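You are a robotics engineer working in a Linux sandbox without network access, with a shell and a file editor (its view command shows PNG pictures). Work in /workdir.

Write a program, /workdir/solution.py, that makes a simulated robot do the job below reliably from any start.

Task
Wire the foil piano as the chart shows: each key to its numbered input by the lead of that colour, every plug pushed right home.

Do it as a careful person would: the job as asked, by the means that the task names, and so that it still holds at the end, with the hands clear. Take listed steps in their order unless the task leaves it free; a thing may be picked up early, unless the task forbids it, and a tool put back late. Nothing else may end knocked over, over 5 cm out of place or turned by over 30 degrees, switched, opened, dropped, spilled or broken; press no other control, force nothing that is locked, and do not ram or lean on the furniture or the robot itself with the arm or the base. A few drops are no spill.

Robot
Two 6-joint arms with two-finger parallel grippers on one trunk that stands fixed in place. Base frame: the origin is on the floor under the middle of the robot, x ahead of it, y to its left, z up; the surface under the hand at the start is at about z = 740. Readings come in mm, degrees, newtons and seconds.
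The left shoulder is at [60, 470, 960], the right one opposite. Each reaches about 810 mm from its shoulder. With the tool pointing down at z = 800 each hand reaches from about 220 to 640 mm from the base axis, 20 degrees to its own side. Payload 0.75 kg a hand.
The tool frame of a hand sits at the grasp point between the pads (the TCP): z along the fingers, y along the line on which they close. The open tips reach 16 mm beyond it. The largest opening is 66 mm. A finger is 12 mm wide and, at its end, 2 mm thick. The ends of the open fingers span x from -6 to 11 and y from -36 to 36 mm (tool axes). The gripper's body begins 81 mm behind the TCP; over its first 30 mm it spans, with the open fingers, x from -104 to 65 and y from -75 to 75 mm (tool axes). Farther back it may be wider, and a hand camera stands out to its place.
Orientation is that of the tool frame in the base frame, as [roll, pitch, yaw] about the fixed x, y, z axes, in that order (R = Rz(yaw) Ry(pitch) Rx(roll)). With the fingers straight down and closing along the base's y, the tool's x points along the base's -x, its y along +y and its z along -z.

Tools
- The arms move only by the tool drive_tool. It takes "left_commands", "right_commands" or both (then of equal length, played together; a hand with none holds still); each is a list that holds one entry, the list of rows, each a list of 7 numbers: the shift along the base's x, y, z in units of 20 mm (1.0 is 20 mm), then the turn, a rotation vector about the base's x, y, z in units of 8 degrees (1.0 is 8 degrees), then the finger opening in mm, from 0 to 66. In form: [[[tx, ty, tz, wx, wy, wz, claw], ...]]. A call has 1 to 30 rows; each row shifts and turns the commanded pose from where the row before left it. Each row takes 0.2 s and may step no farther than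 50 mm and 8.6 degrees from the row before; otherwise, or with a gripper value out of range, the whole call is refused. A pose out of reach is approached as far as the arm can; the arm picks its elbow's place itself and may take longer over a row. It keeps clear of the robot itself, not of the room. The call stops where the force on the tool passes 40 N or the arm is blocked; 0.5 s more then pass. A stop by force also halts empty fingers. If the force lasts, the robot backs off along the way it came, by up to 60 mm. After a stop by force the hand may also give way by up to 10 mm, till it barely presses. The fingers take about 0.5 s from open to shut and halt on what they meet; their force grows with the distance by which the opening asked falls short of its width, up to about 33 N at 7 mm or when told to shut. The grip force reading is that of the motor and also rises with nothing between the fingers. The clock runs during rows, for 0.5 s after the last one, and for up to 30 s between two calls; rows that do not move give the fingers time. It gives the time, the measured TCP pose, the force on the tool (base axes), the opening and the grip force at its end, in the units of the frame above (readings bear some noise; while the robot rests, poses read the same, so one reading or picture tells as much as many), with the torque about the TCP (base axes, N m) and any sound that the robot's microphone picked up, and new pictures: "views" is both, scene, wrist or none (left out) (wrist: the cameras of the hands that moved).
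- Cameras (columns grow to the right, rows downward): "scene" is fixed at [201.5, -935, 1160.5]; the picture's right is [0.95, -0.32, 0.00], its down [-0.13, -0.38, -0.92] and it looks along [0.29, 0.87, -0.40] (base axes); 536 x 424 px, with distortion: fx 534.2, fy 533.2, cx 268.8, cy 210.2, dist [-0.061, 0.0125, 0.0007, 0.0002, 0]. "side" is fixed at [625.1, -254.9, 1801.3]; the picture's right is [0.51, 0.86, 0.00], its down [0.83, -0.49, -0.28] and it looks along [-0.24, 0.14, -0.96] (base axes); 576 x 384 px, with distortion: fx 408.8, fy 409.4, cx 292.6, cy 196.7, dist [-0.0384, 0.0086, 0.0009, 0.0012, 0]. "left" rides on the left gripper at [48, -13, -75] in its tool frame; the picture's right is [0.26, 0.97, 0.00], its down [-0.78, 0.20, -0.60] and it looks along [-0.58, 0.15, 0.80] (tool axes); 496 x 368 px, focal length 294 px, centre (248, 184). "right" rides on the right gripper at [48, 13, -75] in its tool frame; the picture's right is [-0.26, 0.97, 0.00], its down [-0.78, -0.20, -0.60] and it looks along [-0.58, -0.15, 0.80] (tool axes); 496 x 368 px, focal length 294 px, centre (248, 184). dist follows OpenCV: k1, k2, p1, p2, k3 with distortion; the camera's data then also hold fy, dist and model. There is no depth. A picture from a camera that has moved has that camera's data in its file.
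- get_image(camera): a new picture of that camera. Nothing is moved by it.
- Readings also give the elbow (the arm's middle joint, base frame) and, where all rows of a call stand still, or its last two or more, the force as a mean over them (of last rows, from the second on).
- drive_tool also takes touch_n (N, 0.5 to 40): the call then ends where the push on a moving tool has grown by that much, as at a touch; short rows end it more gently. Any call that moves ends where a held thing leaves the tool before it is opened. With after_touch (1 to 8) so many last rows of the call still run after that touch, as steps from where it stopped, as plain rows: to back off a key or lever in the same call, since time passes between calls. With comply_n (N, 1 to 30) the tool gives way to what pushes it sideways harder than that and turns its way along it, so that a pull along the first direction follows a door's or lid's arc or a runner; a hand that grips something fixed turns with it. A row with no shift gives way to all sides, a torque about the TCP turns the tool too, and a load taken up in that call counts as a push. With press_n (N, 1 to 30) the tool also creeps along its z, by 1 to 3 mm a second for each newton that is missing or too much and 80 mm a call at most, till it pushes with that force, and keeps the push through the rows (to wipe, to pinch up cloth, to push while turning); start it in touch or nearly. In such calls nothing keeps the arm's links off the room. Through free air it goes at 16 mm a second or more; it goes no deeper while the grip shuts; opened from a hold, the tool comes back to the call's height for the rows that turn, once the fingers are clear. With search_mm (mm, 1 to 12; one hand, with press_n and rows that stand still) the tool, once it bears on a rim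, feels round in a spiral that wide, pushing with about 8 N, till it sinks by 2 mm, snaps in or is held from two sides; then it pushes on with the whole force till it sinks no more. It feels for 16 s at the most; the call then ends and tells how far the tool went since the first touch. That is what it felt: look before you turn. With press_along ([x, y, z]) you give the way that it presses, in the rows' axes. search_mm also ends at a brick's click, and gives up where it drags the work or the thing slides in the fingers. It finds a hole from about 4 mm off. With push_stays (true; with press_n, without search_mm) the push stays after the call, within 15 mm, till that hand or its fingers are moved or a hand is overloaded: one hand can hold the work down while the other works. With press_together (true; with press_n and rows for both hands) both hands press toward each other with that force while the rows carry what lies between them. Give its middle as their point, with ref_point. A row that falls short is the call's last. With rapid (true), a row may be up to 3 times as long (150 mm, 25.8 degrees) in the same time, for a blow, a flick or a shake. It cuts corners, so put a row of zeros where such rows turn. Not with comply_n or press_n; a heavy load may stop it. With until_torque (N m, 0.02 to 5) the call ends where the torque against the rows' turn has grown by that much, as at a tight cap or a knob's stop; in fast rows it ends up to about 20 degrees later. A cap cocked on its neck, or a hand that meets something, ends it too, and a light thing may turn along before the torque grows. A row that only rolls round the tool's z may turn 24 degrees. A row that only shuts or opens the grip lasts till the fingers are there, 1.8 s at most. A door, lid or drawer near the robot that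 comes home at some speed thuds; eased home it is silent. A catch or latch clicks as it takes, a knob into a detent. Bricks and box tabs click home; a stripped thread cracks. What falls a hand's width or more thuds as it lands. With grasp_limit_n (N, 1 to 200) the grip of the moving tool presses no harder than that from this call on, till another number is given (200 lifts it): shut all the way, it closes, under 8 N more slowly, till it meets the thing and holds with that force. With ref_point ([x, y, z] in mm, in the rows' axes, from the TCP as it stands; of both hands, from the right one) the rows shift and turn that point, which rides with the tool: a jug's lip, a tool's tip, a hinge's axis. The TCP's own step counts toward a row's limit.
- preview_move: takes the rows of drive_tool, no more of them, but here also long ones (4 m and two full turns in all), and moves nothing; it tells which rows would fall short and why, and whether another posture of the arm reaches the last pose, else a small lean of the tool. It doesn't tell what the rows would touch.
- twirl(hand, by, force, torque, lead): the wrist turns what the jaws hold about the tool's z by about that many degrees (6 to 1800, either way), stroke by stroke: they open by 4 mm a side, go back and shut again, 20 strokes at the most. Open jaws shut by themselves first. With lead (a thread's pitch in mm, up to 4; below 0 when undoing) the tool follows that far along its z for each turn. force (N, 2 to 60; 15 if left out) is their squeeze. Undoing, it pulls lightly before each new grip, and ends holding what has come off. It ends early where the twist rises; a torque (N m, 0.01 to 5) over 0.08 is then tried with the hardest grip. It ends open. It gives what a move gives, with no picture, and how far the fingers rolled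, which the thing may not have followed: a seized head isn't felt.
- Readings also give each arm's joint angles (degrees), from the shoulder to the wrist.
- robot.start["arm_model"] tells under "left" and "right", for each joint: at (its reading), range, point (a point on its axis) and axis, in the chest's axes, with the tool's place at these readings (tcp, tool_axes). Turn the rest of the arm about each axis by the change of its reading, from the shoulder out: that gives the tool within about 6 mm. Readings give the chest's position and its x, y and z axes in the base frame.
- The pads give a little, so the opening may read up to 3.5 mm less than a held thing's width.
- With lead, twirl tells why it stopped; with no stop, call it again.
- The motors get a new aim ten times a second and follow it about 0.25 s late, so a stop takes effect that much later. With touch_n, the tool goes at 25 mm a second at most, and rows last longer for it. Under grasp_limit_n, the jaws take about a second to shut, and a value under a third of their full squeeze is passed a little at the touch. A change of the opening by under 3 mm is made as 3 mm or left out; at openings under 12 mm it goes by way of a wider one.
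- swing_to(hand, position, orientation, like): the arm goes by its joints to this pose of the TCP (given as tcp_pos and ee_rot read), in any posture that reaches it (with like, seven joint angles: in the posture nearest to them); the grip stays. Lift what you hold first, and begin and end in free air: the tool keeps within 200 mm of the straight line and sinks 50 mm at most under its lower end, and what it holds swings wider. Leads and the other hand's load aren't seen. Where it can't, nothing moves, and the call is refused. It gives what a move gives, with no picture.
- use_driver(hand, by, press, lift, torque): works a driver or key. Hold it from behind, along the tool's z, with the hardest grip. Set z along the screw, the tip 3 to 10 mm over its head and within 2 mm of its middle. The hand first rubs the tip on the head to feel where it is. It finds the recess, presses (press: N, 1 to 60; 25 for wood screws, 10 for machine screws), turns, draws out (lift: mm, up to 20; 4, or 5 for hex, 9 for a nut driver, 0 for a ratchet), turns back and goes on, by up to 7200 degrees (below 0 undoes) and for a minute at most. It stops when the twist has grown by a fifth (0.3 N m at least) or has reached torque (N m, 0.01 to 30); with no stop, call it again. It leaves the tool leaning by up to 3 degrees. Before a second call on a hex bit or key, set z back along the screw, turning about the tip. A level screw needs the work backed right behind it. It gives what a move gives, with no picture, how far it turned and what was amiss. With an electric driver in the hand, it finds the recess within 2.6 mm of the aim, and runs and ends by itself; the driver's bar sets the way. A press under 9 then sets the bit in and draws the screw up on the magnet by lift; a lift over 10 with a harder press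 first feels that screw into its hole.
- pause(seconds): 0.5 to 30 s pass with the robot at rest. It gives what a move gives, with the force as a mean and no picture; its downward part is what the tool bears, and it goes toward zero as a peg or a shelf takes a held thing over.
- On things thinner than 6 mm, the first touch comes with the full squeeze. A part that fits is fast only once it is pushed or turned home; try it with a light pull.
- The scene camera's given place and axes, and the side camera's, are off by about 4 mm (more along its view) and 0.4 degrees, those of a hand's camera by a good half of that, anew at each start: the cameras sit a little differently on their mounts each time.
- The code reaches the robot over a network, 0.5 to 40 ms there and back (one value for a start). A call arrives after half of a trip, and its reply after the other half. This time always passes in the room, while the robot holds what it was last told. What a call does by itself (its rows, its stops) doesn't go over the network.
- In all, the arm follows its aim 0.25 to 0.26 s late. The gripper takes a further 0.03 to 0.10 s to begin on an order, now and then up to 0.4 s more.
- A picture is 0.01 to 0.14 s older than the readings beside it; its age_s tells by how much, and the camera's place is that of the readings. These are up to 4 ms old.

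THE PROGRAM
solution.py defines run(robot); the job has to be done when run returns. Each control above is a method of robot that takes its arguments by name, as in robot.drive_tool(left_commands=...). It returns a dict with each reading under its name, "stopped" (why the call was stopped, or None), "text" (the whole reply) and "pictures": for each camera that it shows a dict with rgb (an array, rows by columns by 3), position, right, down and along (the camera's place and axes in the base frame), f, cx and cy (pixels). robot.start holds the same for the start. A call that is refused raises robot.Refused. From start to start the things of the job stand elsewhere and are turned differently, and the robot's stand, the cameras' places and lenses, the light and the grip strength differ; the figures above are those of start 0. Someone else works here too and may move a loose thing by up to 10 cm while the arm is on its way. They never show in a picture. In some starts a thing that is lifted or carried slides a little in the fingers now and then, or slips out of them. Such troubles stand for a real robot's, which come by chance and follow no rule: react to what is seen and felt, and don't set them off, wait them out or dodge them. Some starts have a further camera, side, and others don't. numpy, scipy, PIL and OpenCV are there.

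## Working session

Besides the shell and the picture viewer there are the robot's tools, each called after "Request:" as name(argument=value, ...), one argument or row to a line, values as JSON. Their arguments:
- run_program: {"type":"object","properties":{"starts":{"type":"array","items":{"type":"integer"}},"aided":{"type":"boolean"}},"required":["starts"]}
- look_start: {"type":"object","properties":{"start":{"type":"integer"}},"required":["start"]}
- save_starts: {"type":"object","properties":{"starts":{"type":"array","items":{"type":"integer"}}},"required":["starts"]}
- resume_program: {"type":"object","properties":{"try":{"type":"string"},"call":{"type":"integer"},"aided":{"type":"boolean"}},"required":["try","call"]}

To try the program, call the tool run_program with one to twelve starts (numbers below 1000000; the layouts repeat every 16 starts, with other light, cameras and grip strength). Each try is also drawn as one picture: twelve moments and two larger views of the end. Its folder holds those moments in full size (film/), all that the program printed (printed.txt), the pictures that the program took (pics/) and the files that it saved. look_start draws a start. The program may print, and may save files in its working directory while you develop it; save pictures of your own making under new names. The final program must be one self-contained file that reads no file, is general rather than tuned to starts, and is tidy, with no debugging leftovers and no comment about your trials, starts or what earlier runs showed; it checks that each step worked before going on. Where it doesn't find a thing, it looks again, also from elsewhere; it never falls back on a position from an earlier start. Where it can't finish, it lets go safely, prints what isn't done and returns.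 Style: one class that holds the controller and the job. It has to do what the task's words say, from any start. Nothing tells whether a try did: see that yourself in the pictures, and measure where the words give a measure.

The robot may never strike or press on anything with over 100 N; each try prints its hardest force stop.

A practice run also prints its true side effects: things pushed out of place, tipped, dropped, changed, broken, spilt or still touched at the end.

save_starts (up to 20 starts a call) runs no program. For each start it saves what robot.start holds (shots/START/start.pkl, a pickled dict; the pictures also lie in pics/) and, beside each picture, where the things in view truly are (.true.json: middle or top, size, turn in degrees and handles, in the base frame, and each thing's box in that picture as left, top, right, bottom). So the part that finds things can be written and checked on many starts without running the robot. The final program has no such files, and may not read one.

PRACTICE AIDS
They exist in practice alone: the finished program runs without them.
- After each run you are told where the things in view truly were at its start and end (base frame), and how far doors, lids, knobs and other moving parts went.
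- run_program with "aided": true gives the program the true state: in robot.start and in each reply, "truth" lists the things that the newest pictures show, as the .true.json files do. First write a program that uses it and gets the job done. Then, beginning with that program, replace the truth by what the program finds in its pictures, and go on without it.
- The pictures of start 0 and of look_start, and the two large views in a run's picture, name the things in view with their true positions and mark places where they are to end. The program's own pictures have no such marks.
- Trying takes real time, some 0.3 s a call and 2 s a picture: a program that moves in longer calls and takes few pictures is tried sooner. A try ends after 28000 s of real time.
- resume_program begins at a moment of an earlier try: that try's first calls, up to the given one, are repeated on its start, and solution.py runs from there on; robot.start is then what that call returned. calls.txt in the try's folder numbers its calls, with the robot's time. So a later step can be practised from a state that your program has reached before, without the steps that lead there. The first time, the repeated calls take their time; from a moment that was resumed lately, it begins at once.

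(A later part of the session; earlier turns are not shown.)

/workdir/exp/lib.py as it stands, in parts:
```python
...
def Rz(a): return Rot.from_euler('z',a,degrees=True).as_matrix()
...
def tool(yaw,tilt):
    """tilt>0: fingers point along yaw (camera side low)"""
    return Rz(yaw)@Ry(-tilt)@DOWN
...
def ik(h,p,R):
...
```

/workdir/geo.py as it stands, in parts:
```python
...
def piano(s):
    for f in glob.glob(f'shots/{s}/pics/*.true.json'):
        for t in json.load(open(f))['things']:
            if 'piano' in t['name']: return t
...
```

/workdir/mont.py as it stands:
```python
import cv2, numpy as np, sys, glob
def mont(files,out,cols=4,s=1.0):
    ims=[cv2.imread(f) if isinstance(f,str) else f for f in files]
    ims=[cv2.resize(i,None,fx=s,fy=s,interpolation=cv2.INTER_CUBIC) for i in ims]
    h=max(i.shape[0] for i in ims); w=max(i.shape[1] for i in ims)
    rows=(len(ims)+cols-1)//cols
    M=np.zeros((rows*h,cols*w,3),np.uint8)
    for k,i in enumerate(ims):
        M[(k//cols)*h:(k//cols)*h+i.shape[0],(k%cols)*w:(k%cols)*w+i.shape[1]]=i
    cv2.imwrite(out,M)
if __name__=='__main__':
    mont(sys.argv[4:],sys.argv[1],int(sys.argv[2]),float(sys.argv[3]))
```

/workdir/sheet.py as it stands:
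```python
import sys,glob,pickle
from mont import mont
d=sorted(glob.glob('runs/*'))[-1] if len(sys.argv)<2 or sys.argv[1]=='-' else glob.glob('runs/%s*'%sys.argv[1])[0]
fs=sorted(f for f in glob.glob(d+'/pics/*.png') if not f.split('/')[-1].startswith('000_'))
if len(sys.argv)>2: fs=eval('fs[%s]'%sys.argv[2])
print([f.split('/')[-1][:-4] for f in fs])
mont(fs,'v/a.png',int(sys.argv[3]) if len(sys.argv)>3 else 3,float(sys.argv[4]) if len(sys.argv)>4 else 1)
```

```bash
cd /workdir && cat > t2.py <<'E'
from geo import *
import sys; sys.path.insert(0,'exp')
from lib import *
import matplotlib
E
python3 t2.py; cat > t2.py <<'E'
from geo import *
import sys; sys.path.insert(0,'exp')
from lib import *
from mont import mont
cols=dict(red=(0,0,255),yellow=(0,200,230),green=(0,160,0),blue=(255,0,0),purple=(160,0,160))
ims=[]
for s in range(16):
    T={}
    for f in glob.glob(f'shots/{s}/pics/*.true.json'):
        for t in json.load(open(f))['things']: T[(t['name'],tuple(t.get('centre',t.get('top',[0]))))]=t
    im=np.full((330,620,3),255,np.uint8); P=lambda p:(int(300-p[1]*.55),int(330-(p[0]-180)*.55))
    pi=piano(s); c=np.array(pi['centre']); R=Rz(pi['yaw']+90)
    B=lambda a,b,z=0:np.r_[(c+R@[a,b,0])[:2],z]
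    cv2.polylines(im,[np.array([P(B(a,b)) for a,b in((-140,-140),(-140,140),(140,140),(140,-140))])],True,(0,0,0))
    line=''
    for a,z in((-13,780),(78,792)):
        for b in(100,50,0,-50,-100):
            p=B(a,b,z+20); ok=''
            for h in('left','right'):
                sh=np.array([60,470 if h=='left' else -470,960]); az=np.degrees(np.arctan2(*(p-sh)[1::-1]))
                w=p-199.7*tool(az,30)[:,2]-sh
                ok+='%4d'%(605-np.linalg.norm(w))
            line+=ok+' |'
            cv2.circle(im,P(p),3,(0,0,0))
    piv=''
    for h,b in(('left',110),('left',0),('right',0),('right',-110)):
        sh=np.array([60,470 if h=='left' else -470,960]); q=ik(h,B(-160,b,777),tool(pi['yaw']+270,35)); piv+=' %s'%(None if q is None else q.round().astype(int)[[2,4,5]])
    print(s,line,piv)
    for (n,_),t in T.items():
        if n.endswith('plug'):
            d=Rz(t['yaw']-90)@[1,0,0]; q=np.array(t['centre']); cv2.line(im,P(q-d*14),P(q+d*14),cols[n.split()[0]],6); cv2.line(im,P(q-d*25),P(q+d*100),cols[n.split()[0]],1)
    for y in(470,-470): cv2.circle(im,P([60,y]),int(600*.55),(180,180,180))
    cv2.putText(im,str(s),(5,25),0,.8,(0,0,0)); cv2.rectangle(im,(0,0),(619,329),(0,0,0)); ims.append(im)
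mont(ims,'v/a.png',3,1)
E
python3 t2.py
```

```text
0   32 106 |  -9 136 | -52 163 | -96 186 |-141 206 | -21  32 | -60  59 |-101  82 |-142 103 |-185 119 |  None None [  75   86 -154] [  91   81 -165]
1  203  42 | 168  87 | 130 130 |  90 172 |  49 213 | 134  -2 | 102  38 |  68  78 |  32 116 |  -5 153 |  [  89   76 -147] [  59   87 -134] [  57   84 -127] [  91   71 -140]
2   47 173 |   3 207 | -40 238 | -85 265 |-131 288 |  -2 104 | -43 134 | -85 161 |-128 184 |-171 203 |  None None [  98   74 -154] [ 113   69 -165]
3  151  95 | 108 133 |  65 169 |  20 202 | -24 233 |  96  34 |  57  68 |  17 100 | -24 129 | -66 156 |  [  70   79 -132] None [  76   82 -143] [  98   74 -155]
4   52 109 |  11 143 | -30 173 | -73 201 |-117 225 |  -4  40 | -42  70 | -82  97 |-122 121 |-163 141 |  None None [  78   83 -150] [  96   77 -161]
5  197  25 | 158  65 | 117 103 |  76 140 |  32 174 | 133 -31 |  98   4 |  61  39 |  23  72 | -16 103 |  [  87   75 -142] [  51   88 -128] [  45   94 -132] [  80   81 -146]
6  236   5 | 201  49 | 164  93 | 124 135 |  84 176 | 165 -40 | 134   1 | 101  41 |  65  80 |  28 117 |  [  99   72 -150] [  73   81 -138] [  32   95 -120] [  80   77 -137]
7  160  86 | 118 125 |  75 162 |  31 197 | -12 229 | 103  26 |  65  61 |  25  95 | -15 125 | -57 153 |  [  74   79 -134] None [  73   82 -141] [  97   74 -153]
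8   98 127 |  54 161 |   9 192 | -35 220 | -81 245 |  48  59 |   7  89 | -34 116 | -77 141 |-120 161 |  [  43   90 -122] None [  85   80 -151] [ 102   74 -162]
9  182  22 | 143  61 | 103  98 |  61 133 |  17 166 | 119 -36 |  84  -1 |  47  32 |   8  63 | -31  92 |  [  82   77 -140] [  42   92 -125] [  42   97 -134] [  78   83 -148]
10   93 123 |  48 154 |   2 183 | -43 208 | -89 229 |  46  51 |   5  79 | -37 103 | -81 125 |-126 143 |  [  39   90 -119] None [  82   83 -153] [  98   77 -164]
11  148 114 | 108 156 |  67 197 |  25 236 | -18 273 |  86  62 |  50 101 |  12 138 | -26 173 | -66 205 |  [  70   82 -137] None [  84   74 -138] [ 108   66 -150]
12  125  50 |  90  91 |  53 131 |  14 169 | -25 205 |  54  -3 |  23  33 | -10  69 | -45 103 | -82 135 |  [  61   90 -142] None [  59   87 -134] [  90   76 -147]
13   96  64 |  59 102 |  20 138 | -19 172 | -61 203 |  30   3 |  -3  37 | -39  70 | -76 100 |-114 127 |  [  45   95 -135] None [  64   87 -140] [  90   78 -152]
14  192  60 | 153 101 | 112 142 |  70 180 |  26 217 | 130   7 |  94  45 |  57  82 |  18 116 | -21 149 |  [  85   75 -141] [  48   89 -126] [  64   84 -134] [  93   73 -146]
15  193  31 | 153  71 | 113 109 |  70 146 |  27 180 | 130 -25 |  94  10 |  57  45 |  18  78 | -21 108 |  [  85   75 -141] [  48   89 -127] [  49   93 -133] [  82   80 -147]Traceback (most recent call last):
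  File "/workdir/t2.py", line 4, in <module>
    import matplotlib
ModuleNotFoundError: No module named 'matplotlib'
```

View /workdir/v/a.png

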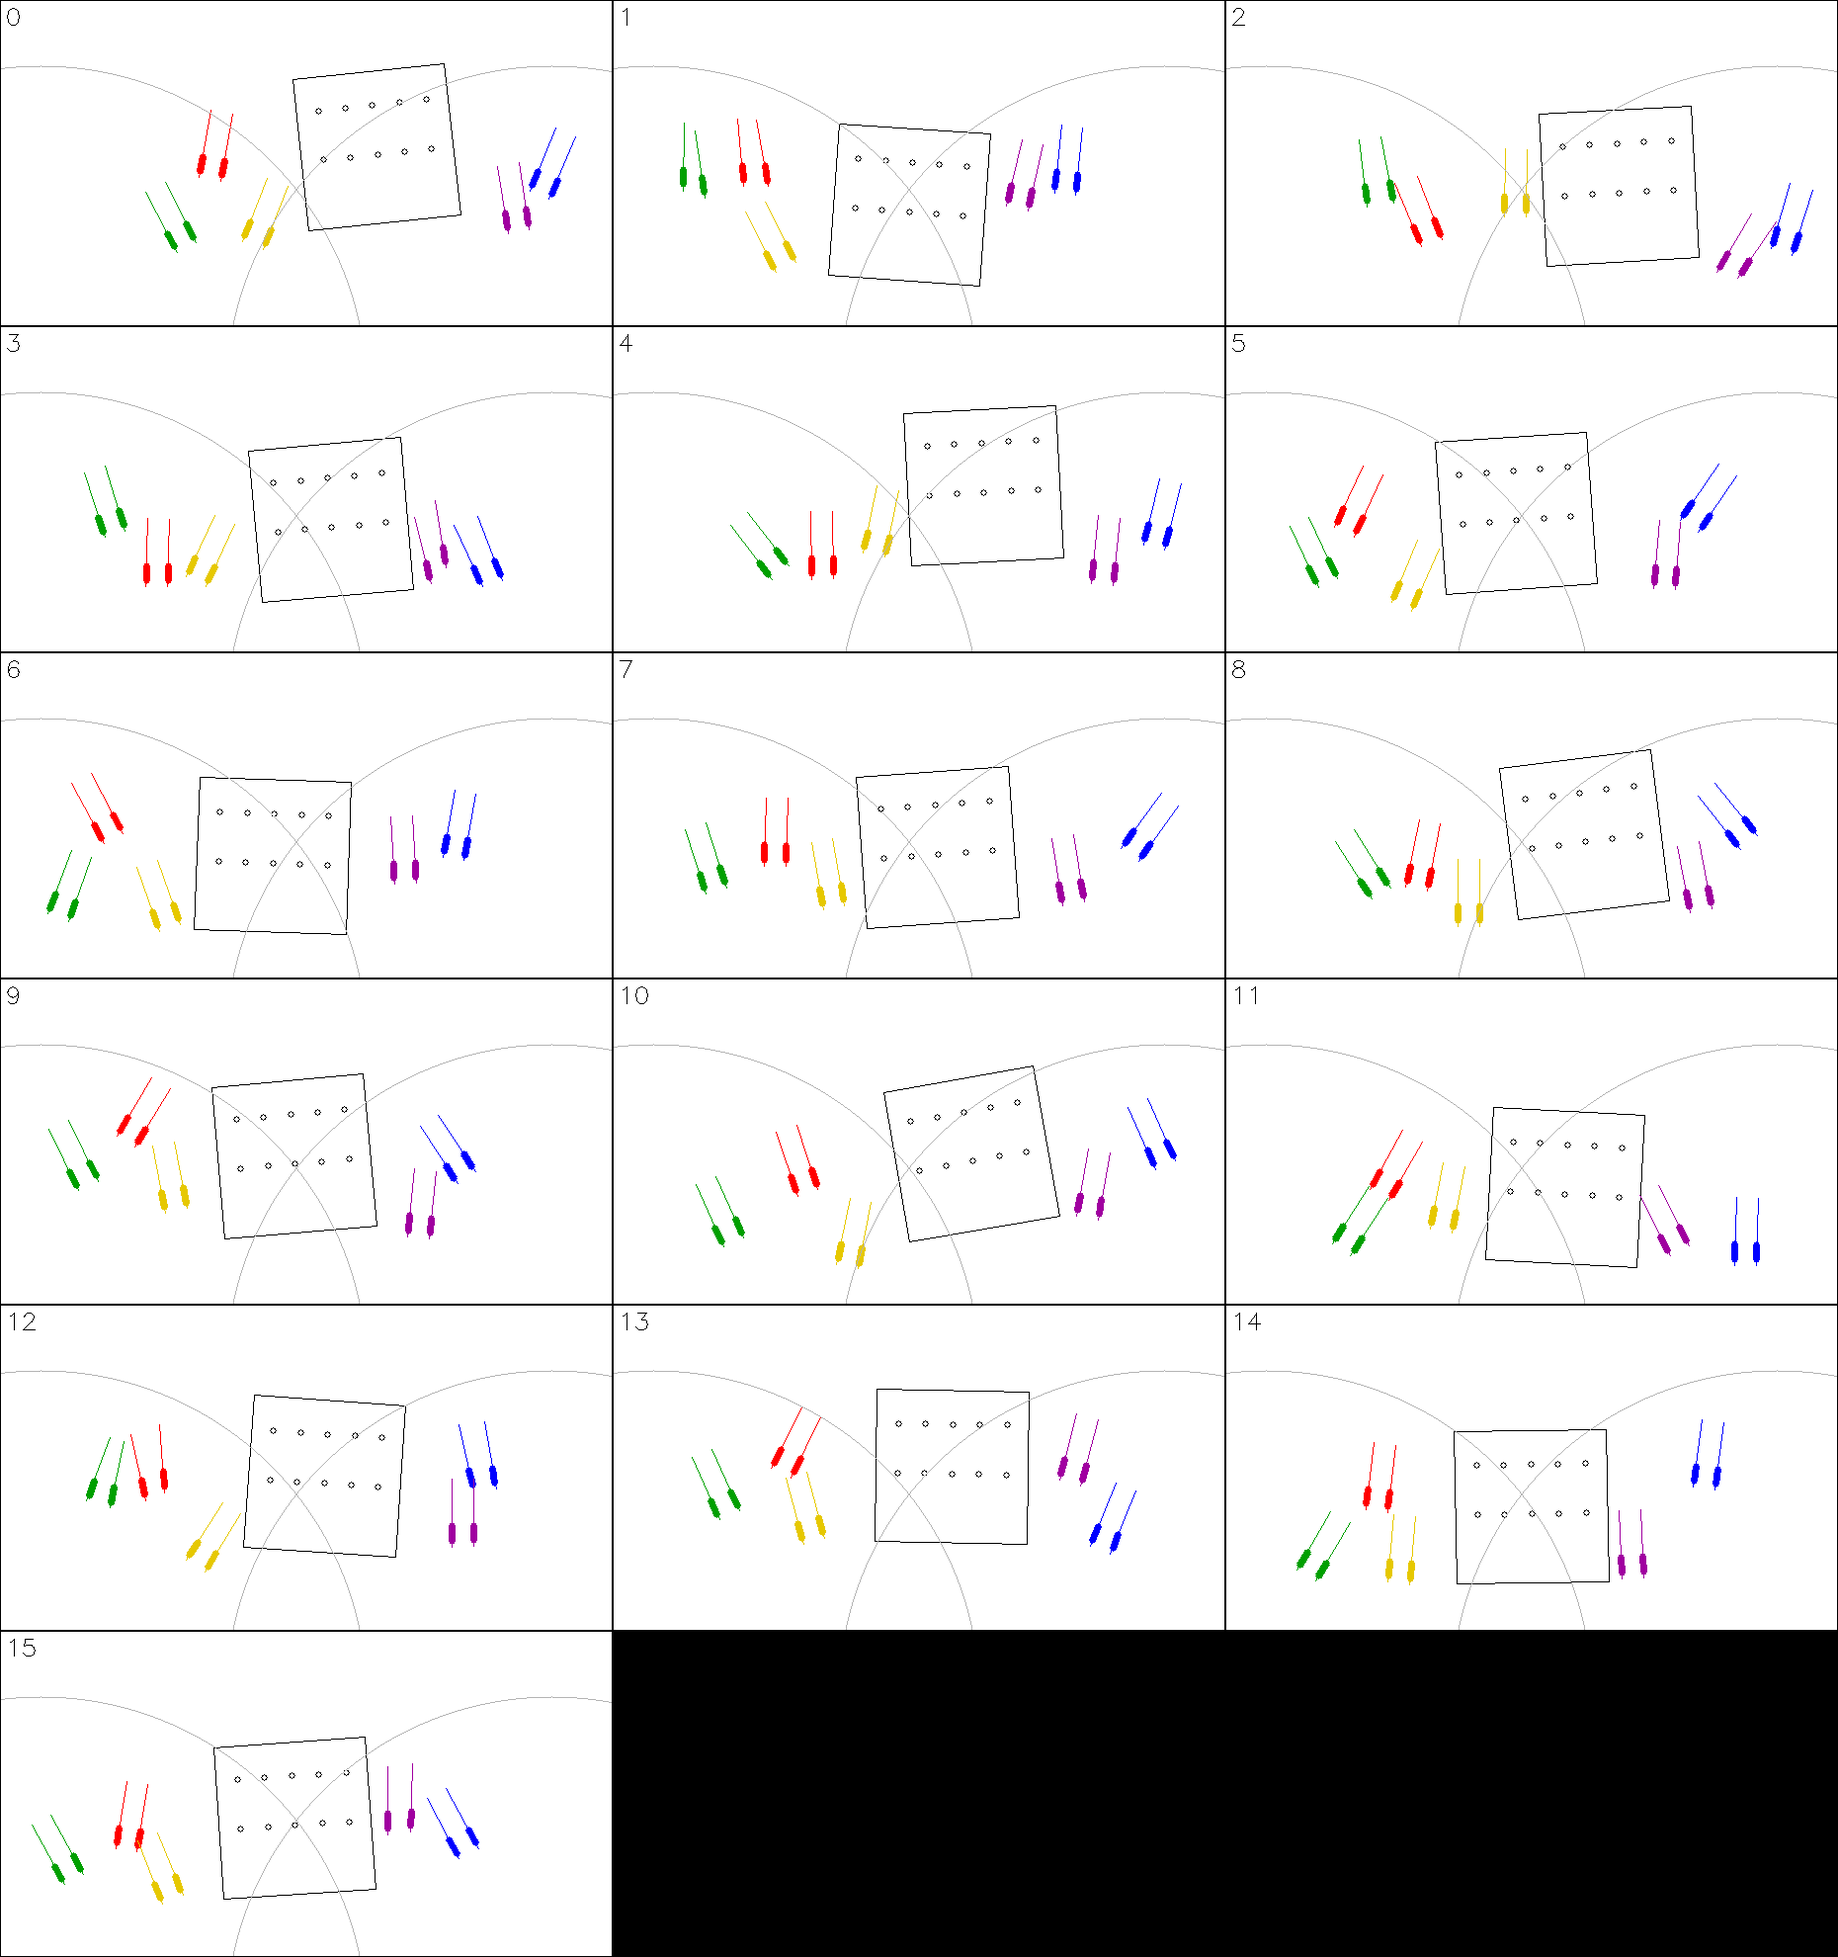

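```bash
cd /workdir && cat exp/e7.py; ls runs/008_start1/pics | head -20; python3 sheet.py 008_start7 '0:44:4' 4 0.9; cp v/a.png v/b.png; python3 sheet.py 002 ':' 4 0.9; cat runs/003_start0/calls.txt | head -20; cat runs/004_start0/printed.txt | cut -c1-400; cat exp/e3.py
```

```text
def run(robot):
    x=X(robot); rng=np.random.default_rng(1)
    t=[t for t in robot.start['truth'] if 'piano' in t['name']][0]
    c=np.array(t['centre']); B=Rz(t['yaw']+90); x.log.append(t)
    for h,o in (('right','left'),('left','right')):
        s=1 if h=='right' else -1
        x.to(o,[250,400*s,1020],tool(0,0),n=1)
        cam=np.array([48,13*s,-75.]); ray=np.array([-0.58,-0.15*s,0.8])+np.array([-0.78,-0.2*s,-0.6])*(-0.3); ray/=np.linalg.norm(ray)
        P=[]
        while len(P)<22:
            yaw=rng.uniform(-70,190)*s; tilt=rng.uniform(-30,30); R=tool(yaw,tilt)
            aim=c+B@[rng.uniform(20,50),rng.uniform(-80,30)*s,20]
            p=aim-R@ray*rng.uniform(170,290)-R@cam
            q=ik(h,p,R)
            if q is None or (q<LO+8).any() or (q>HI-4).any() or q[4]<20 or abs(q[3])>80 or p[2]<850 or (p+R@[-104,0,-96])[0]>c[0]+170 or q[2]<12: continue
            P.append((q[5],p,R))
        P.sort(key=lambda a:-a[0])
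        x.to(h,P[0][1]*[1,1,0]+[0,0,960],tool(0,0),n=1)
        for _,p,R in P:
            p0,Ra=x.pose(h)
            x.rows(h,p-p0,R@Ra.T,hold=1); x.pic(h)
    x.save()
000_left.json
000_left.png
000_right.json
000_right.png
000_scene.json
000_scene.png
000_side.json
000_side.png
005_right.json
005_right.png
007_right.json
007_right.png
009_right.json
009_right.png
012_right.json
012_right.png
014_right.json
014_right.png
016_right.json
016_right.png
['005_right', '014_right', '023_right', '033_right', '042_right', '051_right', '064_left', '073_left', '082_left', '091_left', '101_left']
['005_right', '008_right', '010_right', '012_right', '014_right', '017_right', '019_right', '021_right', '023_right', '026_right', '027_scene', '028_side', '030_right', '031_scene', '032_side', '035_right', '037_right', '039_scene']
1 2.5 s drive_tool
2 4.1 s drive_tool
3 5.0 s drive_tool
4 5.0 s get_image
5 7.3 s drive_tool
6 7.4 s get_image
7 8.9 s drive_tool
8 8.9 s get_image
9 10.4 s drive_tool
10 10.4 s get_image
11 10.4 s get_image
12 12.6 s drive_tool
13 12.6 s get_image
14 15.1 s drive_tool
15 15.1 s get_image
16 15.1 s get_image
17 17.4 s drive_tool
18 17.5 s get_image
19 21.4 s drive_tool
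20 22.9 s drive_tool
   plug [576.0, -182.0, 827.0] 95.0 3 [801.0, 853.0] [([509.0, -148.0, 767.0], -84.0)]
 t 27.7 right [585.9, -194.7, 838.5] [179.5, 52.1, -171.4] F [-3.0, -2.2, 0.4] op 11.1 33.2 q [34.0, 36.6, 0.0, 96.2, -96.3, 19.5, 112.8] stop None
   plug [593.0, -189.0, 826.0] 95.0 3 [800.0, 851.0] [([509.0, -148.0, 767.0], -84.0)]
 t 28.6 right [586.1, -194.7, 838.6] [179.6, 52.2, -171.3] F [-1.1, -0.3, 0.6] op 11.1 33.2 q [34.0, 36.6, 0.0, 96.2, -96.4, 19.5, 112.8] stop None
   plug [593.0, -189.0, 826.0] 95.0 3 [800.0, 852.0] [([509.0, -148.0, 767.0], -84.0)]
 t 29.6 right [586.4, -194.5, 838.9] [179.8, 52.3, -171.0] F [-0.1, -0.7, 0.6] op 11.1 32.7 q [34.0, 36.7, 0.0, 96.2, -96.8, 19.5, 113.1] stop None
   plug [593.0, -189.0, 826.0] 95.0 3 [800.0, 852.0] [([509.0, -148.0, 767.0], -84.0)]
 t 32.4 right [587.2, -194.8, 827.2] [179.4, 52.8, -171.4] F [2.1, 1.0, 1.4] op 11.1 33.2 q [34.0, 38.3, 0.0, 96.2, -102.8, 19.9, 119.5] stop stopped in row 10 (right hand): the force on the tool changed by as much as was asked; the commanded pose now lies on the row's line, as far along as the tool got
   plug [594.0, -189.0, 814.0] 95.0 3 [788.0, 840.0] [([509.0, -148.0, 767.0], -84.0)]
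clock: 45.1
left_tcp_pos: [421.3, -5.2, 923.9]
left_ee_rot: [-179.7, 39.7, 95.5]
left_wrist_force: [0.1, -0.1, 0.6]
left_mean force: [0.29, -0.31, 0.22]
left_moment: [0.05, 0.05, 0.0]
left_opening: 65.9
left_grasp_force: 0.0
left_joint angles: [44.8, 32.7, 0.0, 77.4, 36.5, 43.8, -60.8]
left_elbow: [210.2, 319.9, 1179.9]
right_tcp_pos: [585.8, -195.4, 815.5]
right_ee_rot: [179.5, 56.7, -172.3]
right_wrist_force: [-0.8, -0.2, 3.0]
right_mean force: [0.38, 0.09, 8.62]
right_moment: [0.06, 0.03, 0.02]
right_opening: 11.1
right_grasp_force: 32.2
right_joint angles: [34.8, 40.4, 0.0, 98.0, -117.5, 24.8, 135.4]
right_elbow: [257.0, -333.2, 1150.2]
right joints allow a turn about the tool's z of: [40.0, -310.0]
the right tool went since the first touch: [-2.7, -0.6, -11.3]
chest position: [0.0, 0.1, 960.0]
chest axes: [[1.0, 0.0, 0.0001], [0.0, 1.0, 0.0], [-0.0001, 0.0, 1.0]]
heard: snap
stopped in row 10 (right hand): it sank and bears again, or is held from two sides; the commanded pose is now the measured one
   plug [593.0, -190.0, 804.0] 91.0 2 [778.0, 830.0] [([509.0, -148.0, 767.0], -84.0)]
 t 47.7 right [593.1, -194.3, 810.7] [179.0, 59.6, -173.0] F [-16.6, -9.6, 21.4] op 11.1 33.2 q [34.7, 42.6, 0.0, 97.0, -124.0, 27.8, 142.0] stop None
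['clock: 47.7', "right joints allow a turn about the tool's z of: [30.0, -320.0]"]
   plug [596.0, -189.0, 804.0] 91.0 7 [778.0, 830.0] [([509.0, -148.0, 767.0], -84.0)]
 t 49.0 right [594.0, -192.0, 808.1] [178.9, 59.7, -172.7] F [-4.2, -2.6, 14.0] op 26.3 0.2 q [34.8, 43.2, 0.0, 96.6, -124.9, 27.6, 142.8] stop None
   plug [594.0, -190.0, 804.0] 90.0 1 [779.0, 830.0] [([509.0, -148.0, 767.0], -84.0)]
 t 50.2 right [547.6, -203.0, 816.9] [179.7, 56.2, -172.2] F [2.2, 1.5, -1.2] op 26.3 0.1 q [37.0, 36.0, 0.0, 107.1, -121.6, 28.1, 142.1] stop None
to right [ 400. -300.  950.] err [-4.1  4.1  4.7] [-0.9  0.1 -0.1] q [27.8, 7.1, 0.0, 101.5, -0.7, 71.9, 28.1] None
   plug [594.0, -190.0, 804.0] 90.0 1 [779.0, 830.0] [([509.0, -148.0, 767.0], -84.0)]
    purple plug [594.0, -190.0, 804.0] 90.0 1 [779.0, 830.0]
    purple plug [432.0, -331.0, 750.0] -27.0 71 [733.0, 766.0]
def run(robot):
    x=X(robot); h='right'; x.op[h]=0
    def plug():
        x.pic('scene')
        t=[t for t in x.last['truth'] if t['name']=='purple plug'][0]
        print('   plug',t['centre'],t['yaw'],t['tilt'],t['foot_top_z'],[ (t['centre'],t['yaw']) for t in x.last['truth'] if 'piano' in t['name']]); return np.array(t['centre'])
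    for i in range(3):
        c=plug(); d=np.array([591.8,-189.6,826])-c
        x.rows(h,d,np.eye(3),step=5,hold=1); x.show(h)
    plug(); x.pic(h)
    x.rows(h,[0,0,-20],np.eye(3),step=2,touch_n=3); x.show(h); plug(); x.pic(h)
    r=robot.drive_tool(right_commands=[[[0,0,0,0,0,0,0]]*10],press_n=15,search_mm=5,press_along=[0,0,-1]); x.upd(r); print(r['text']); plug(); x.pic(h)
    r=robot.drive_tool(right_commands=[[[0,0,0,0,0,0,0]]*10],press_n=25,press_along=[0,0,-1]); x.upd(r); x.show(h); print([l for l in r['text'].split('\n') if not l.startswith(('left','right_','chest'))]); plug(); x.pic(h)
    x.rows(h,[0,0,0],np.eye(3),op=26,hold=2); x.show(h); plug(); x.pic(h)
    x.rows(h,[-40,-6,40],np.eye(3)); x.show(h); x.pic(h)
    x.to(h,[400,-300,950],tool(0,0),n=1); plug(); x.pic('side'); x.plugs('purple')
    x.save()
```

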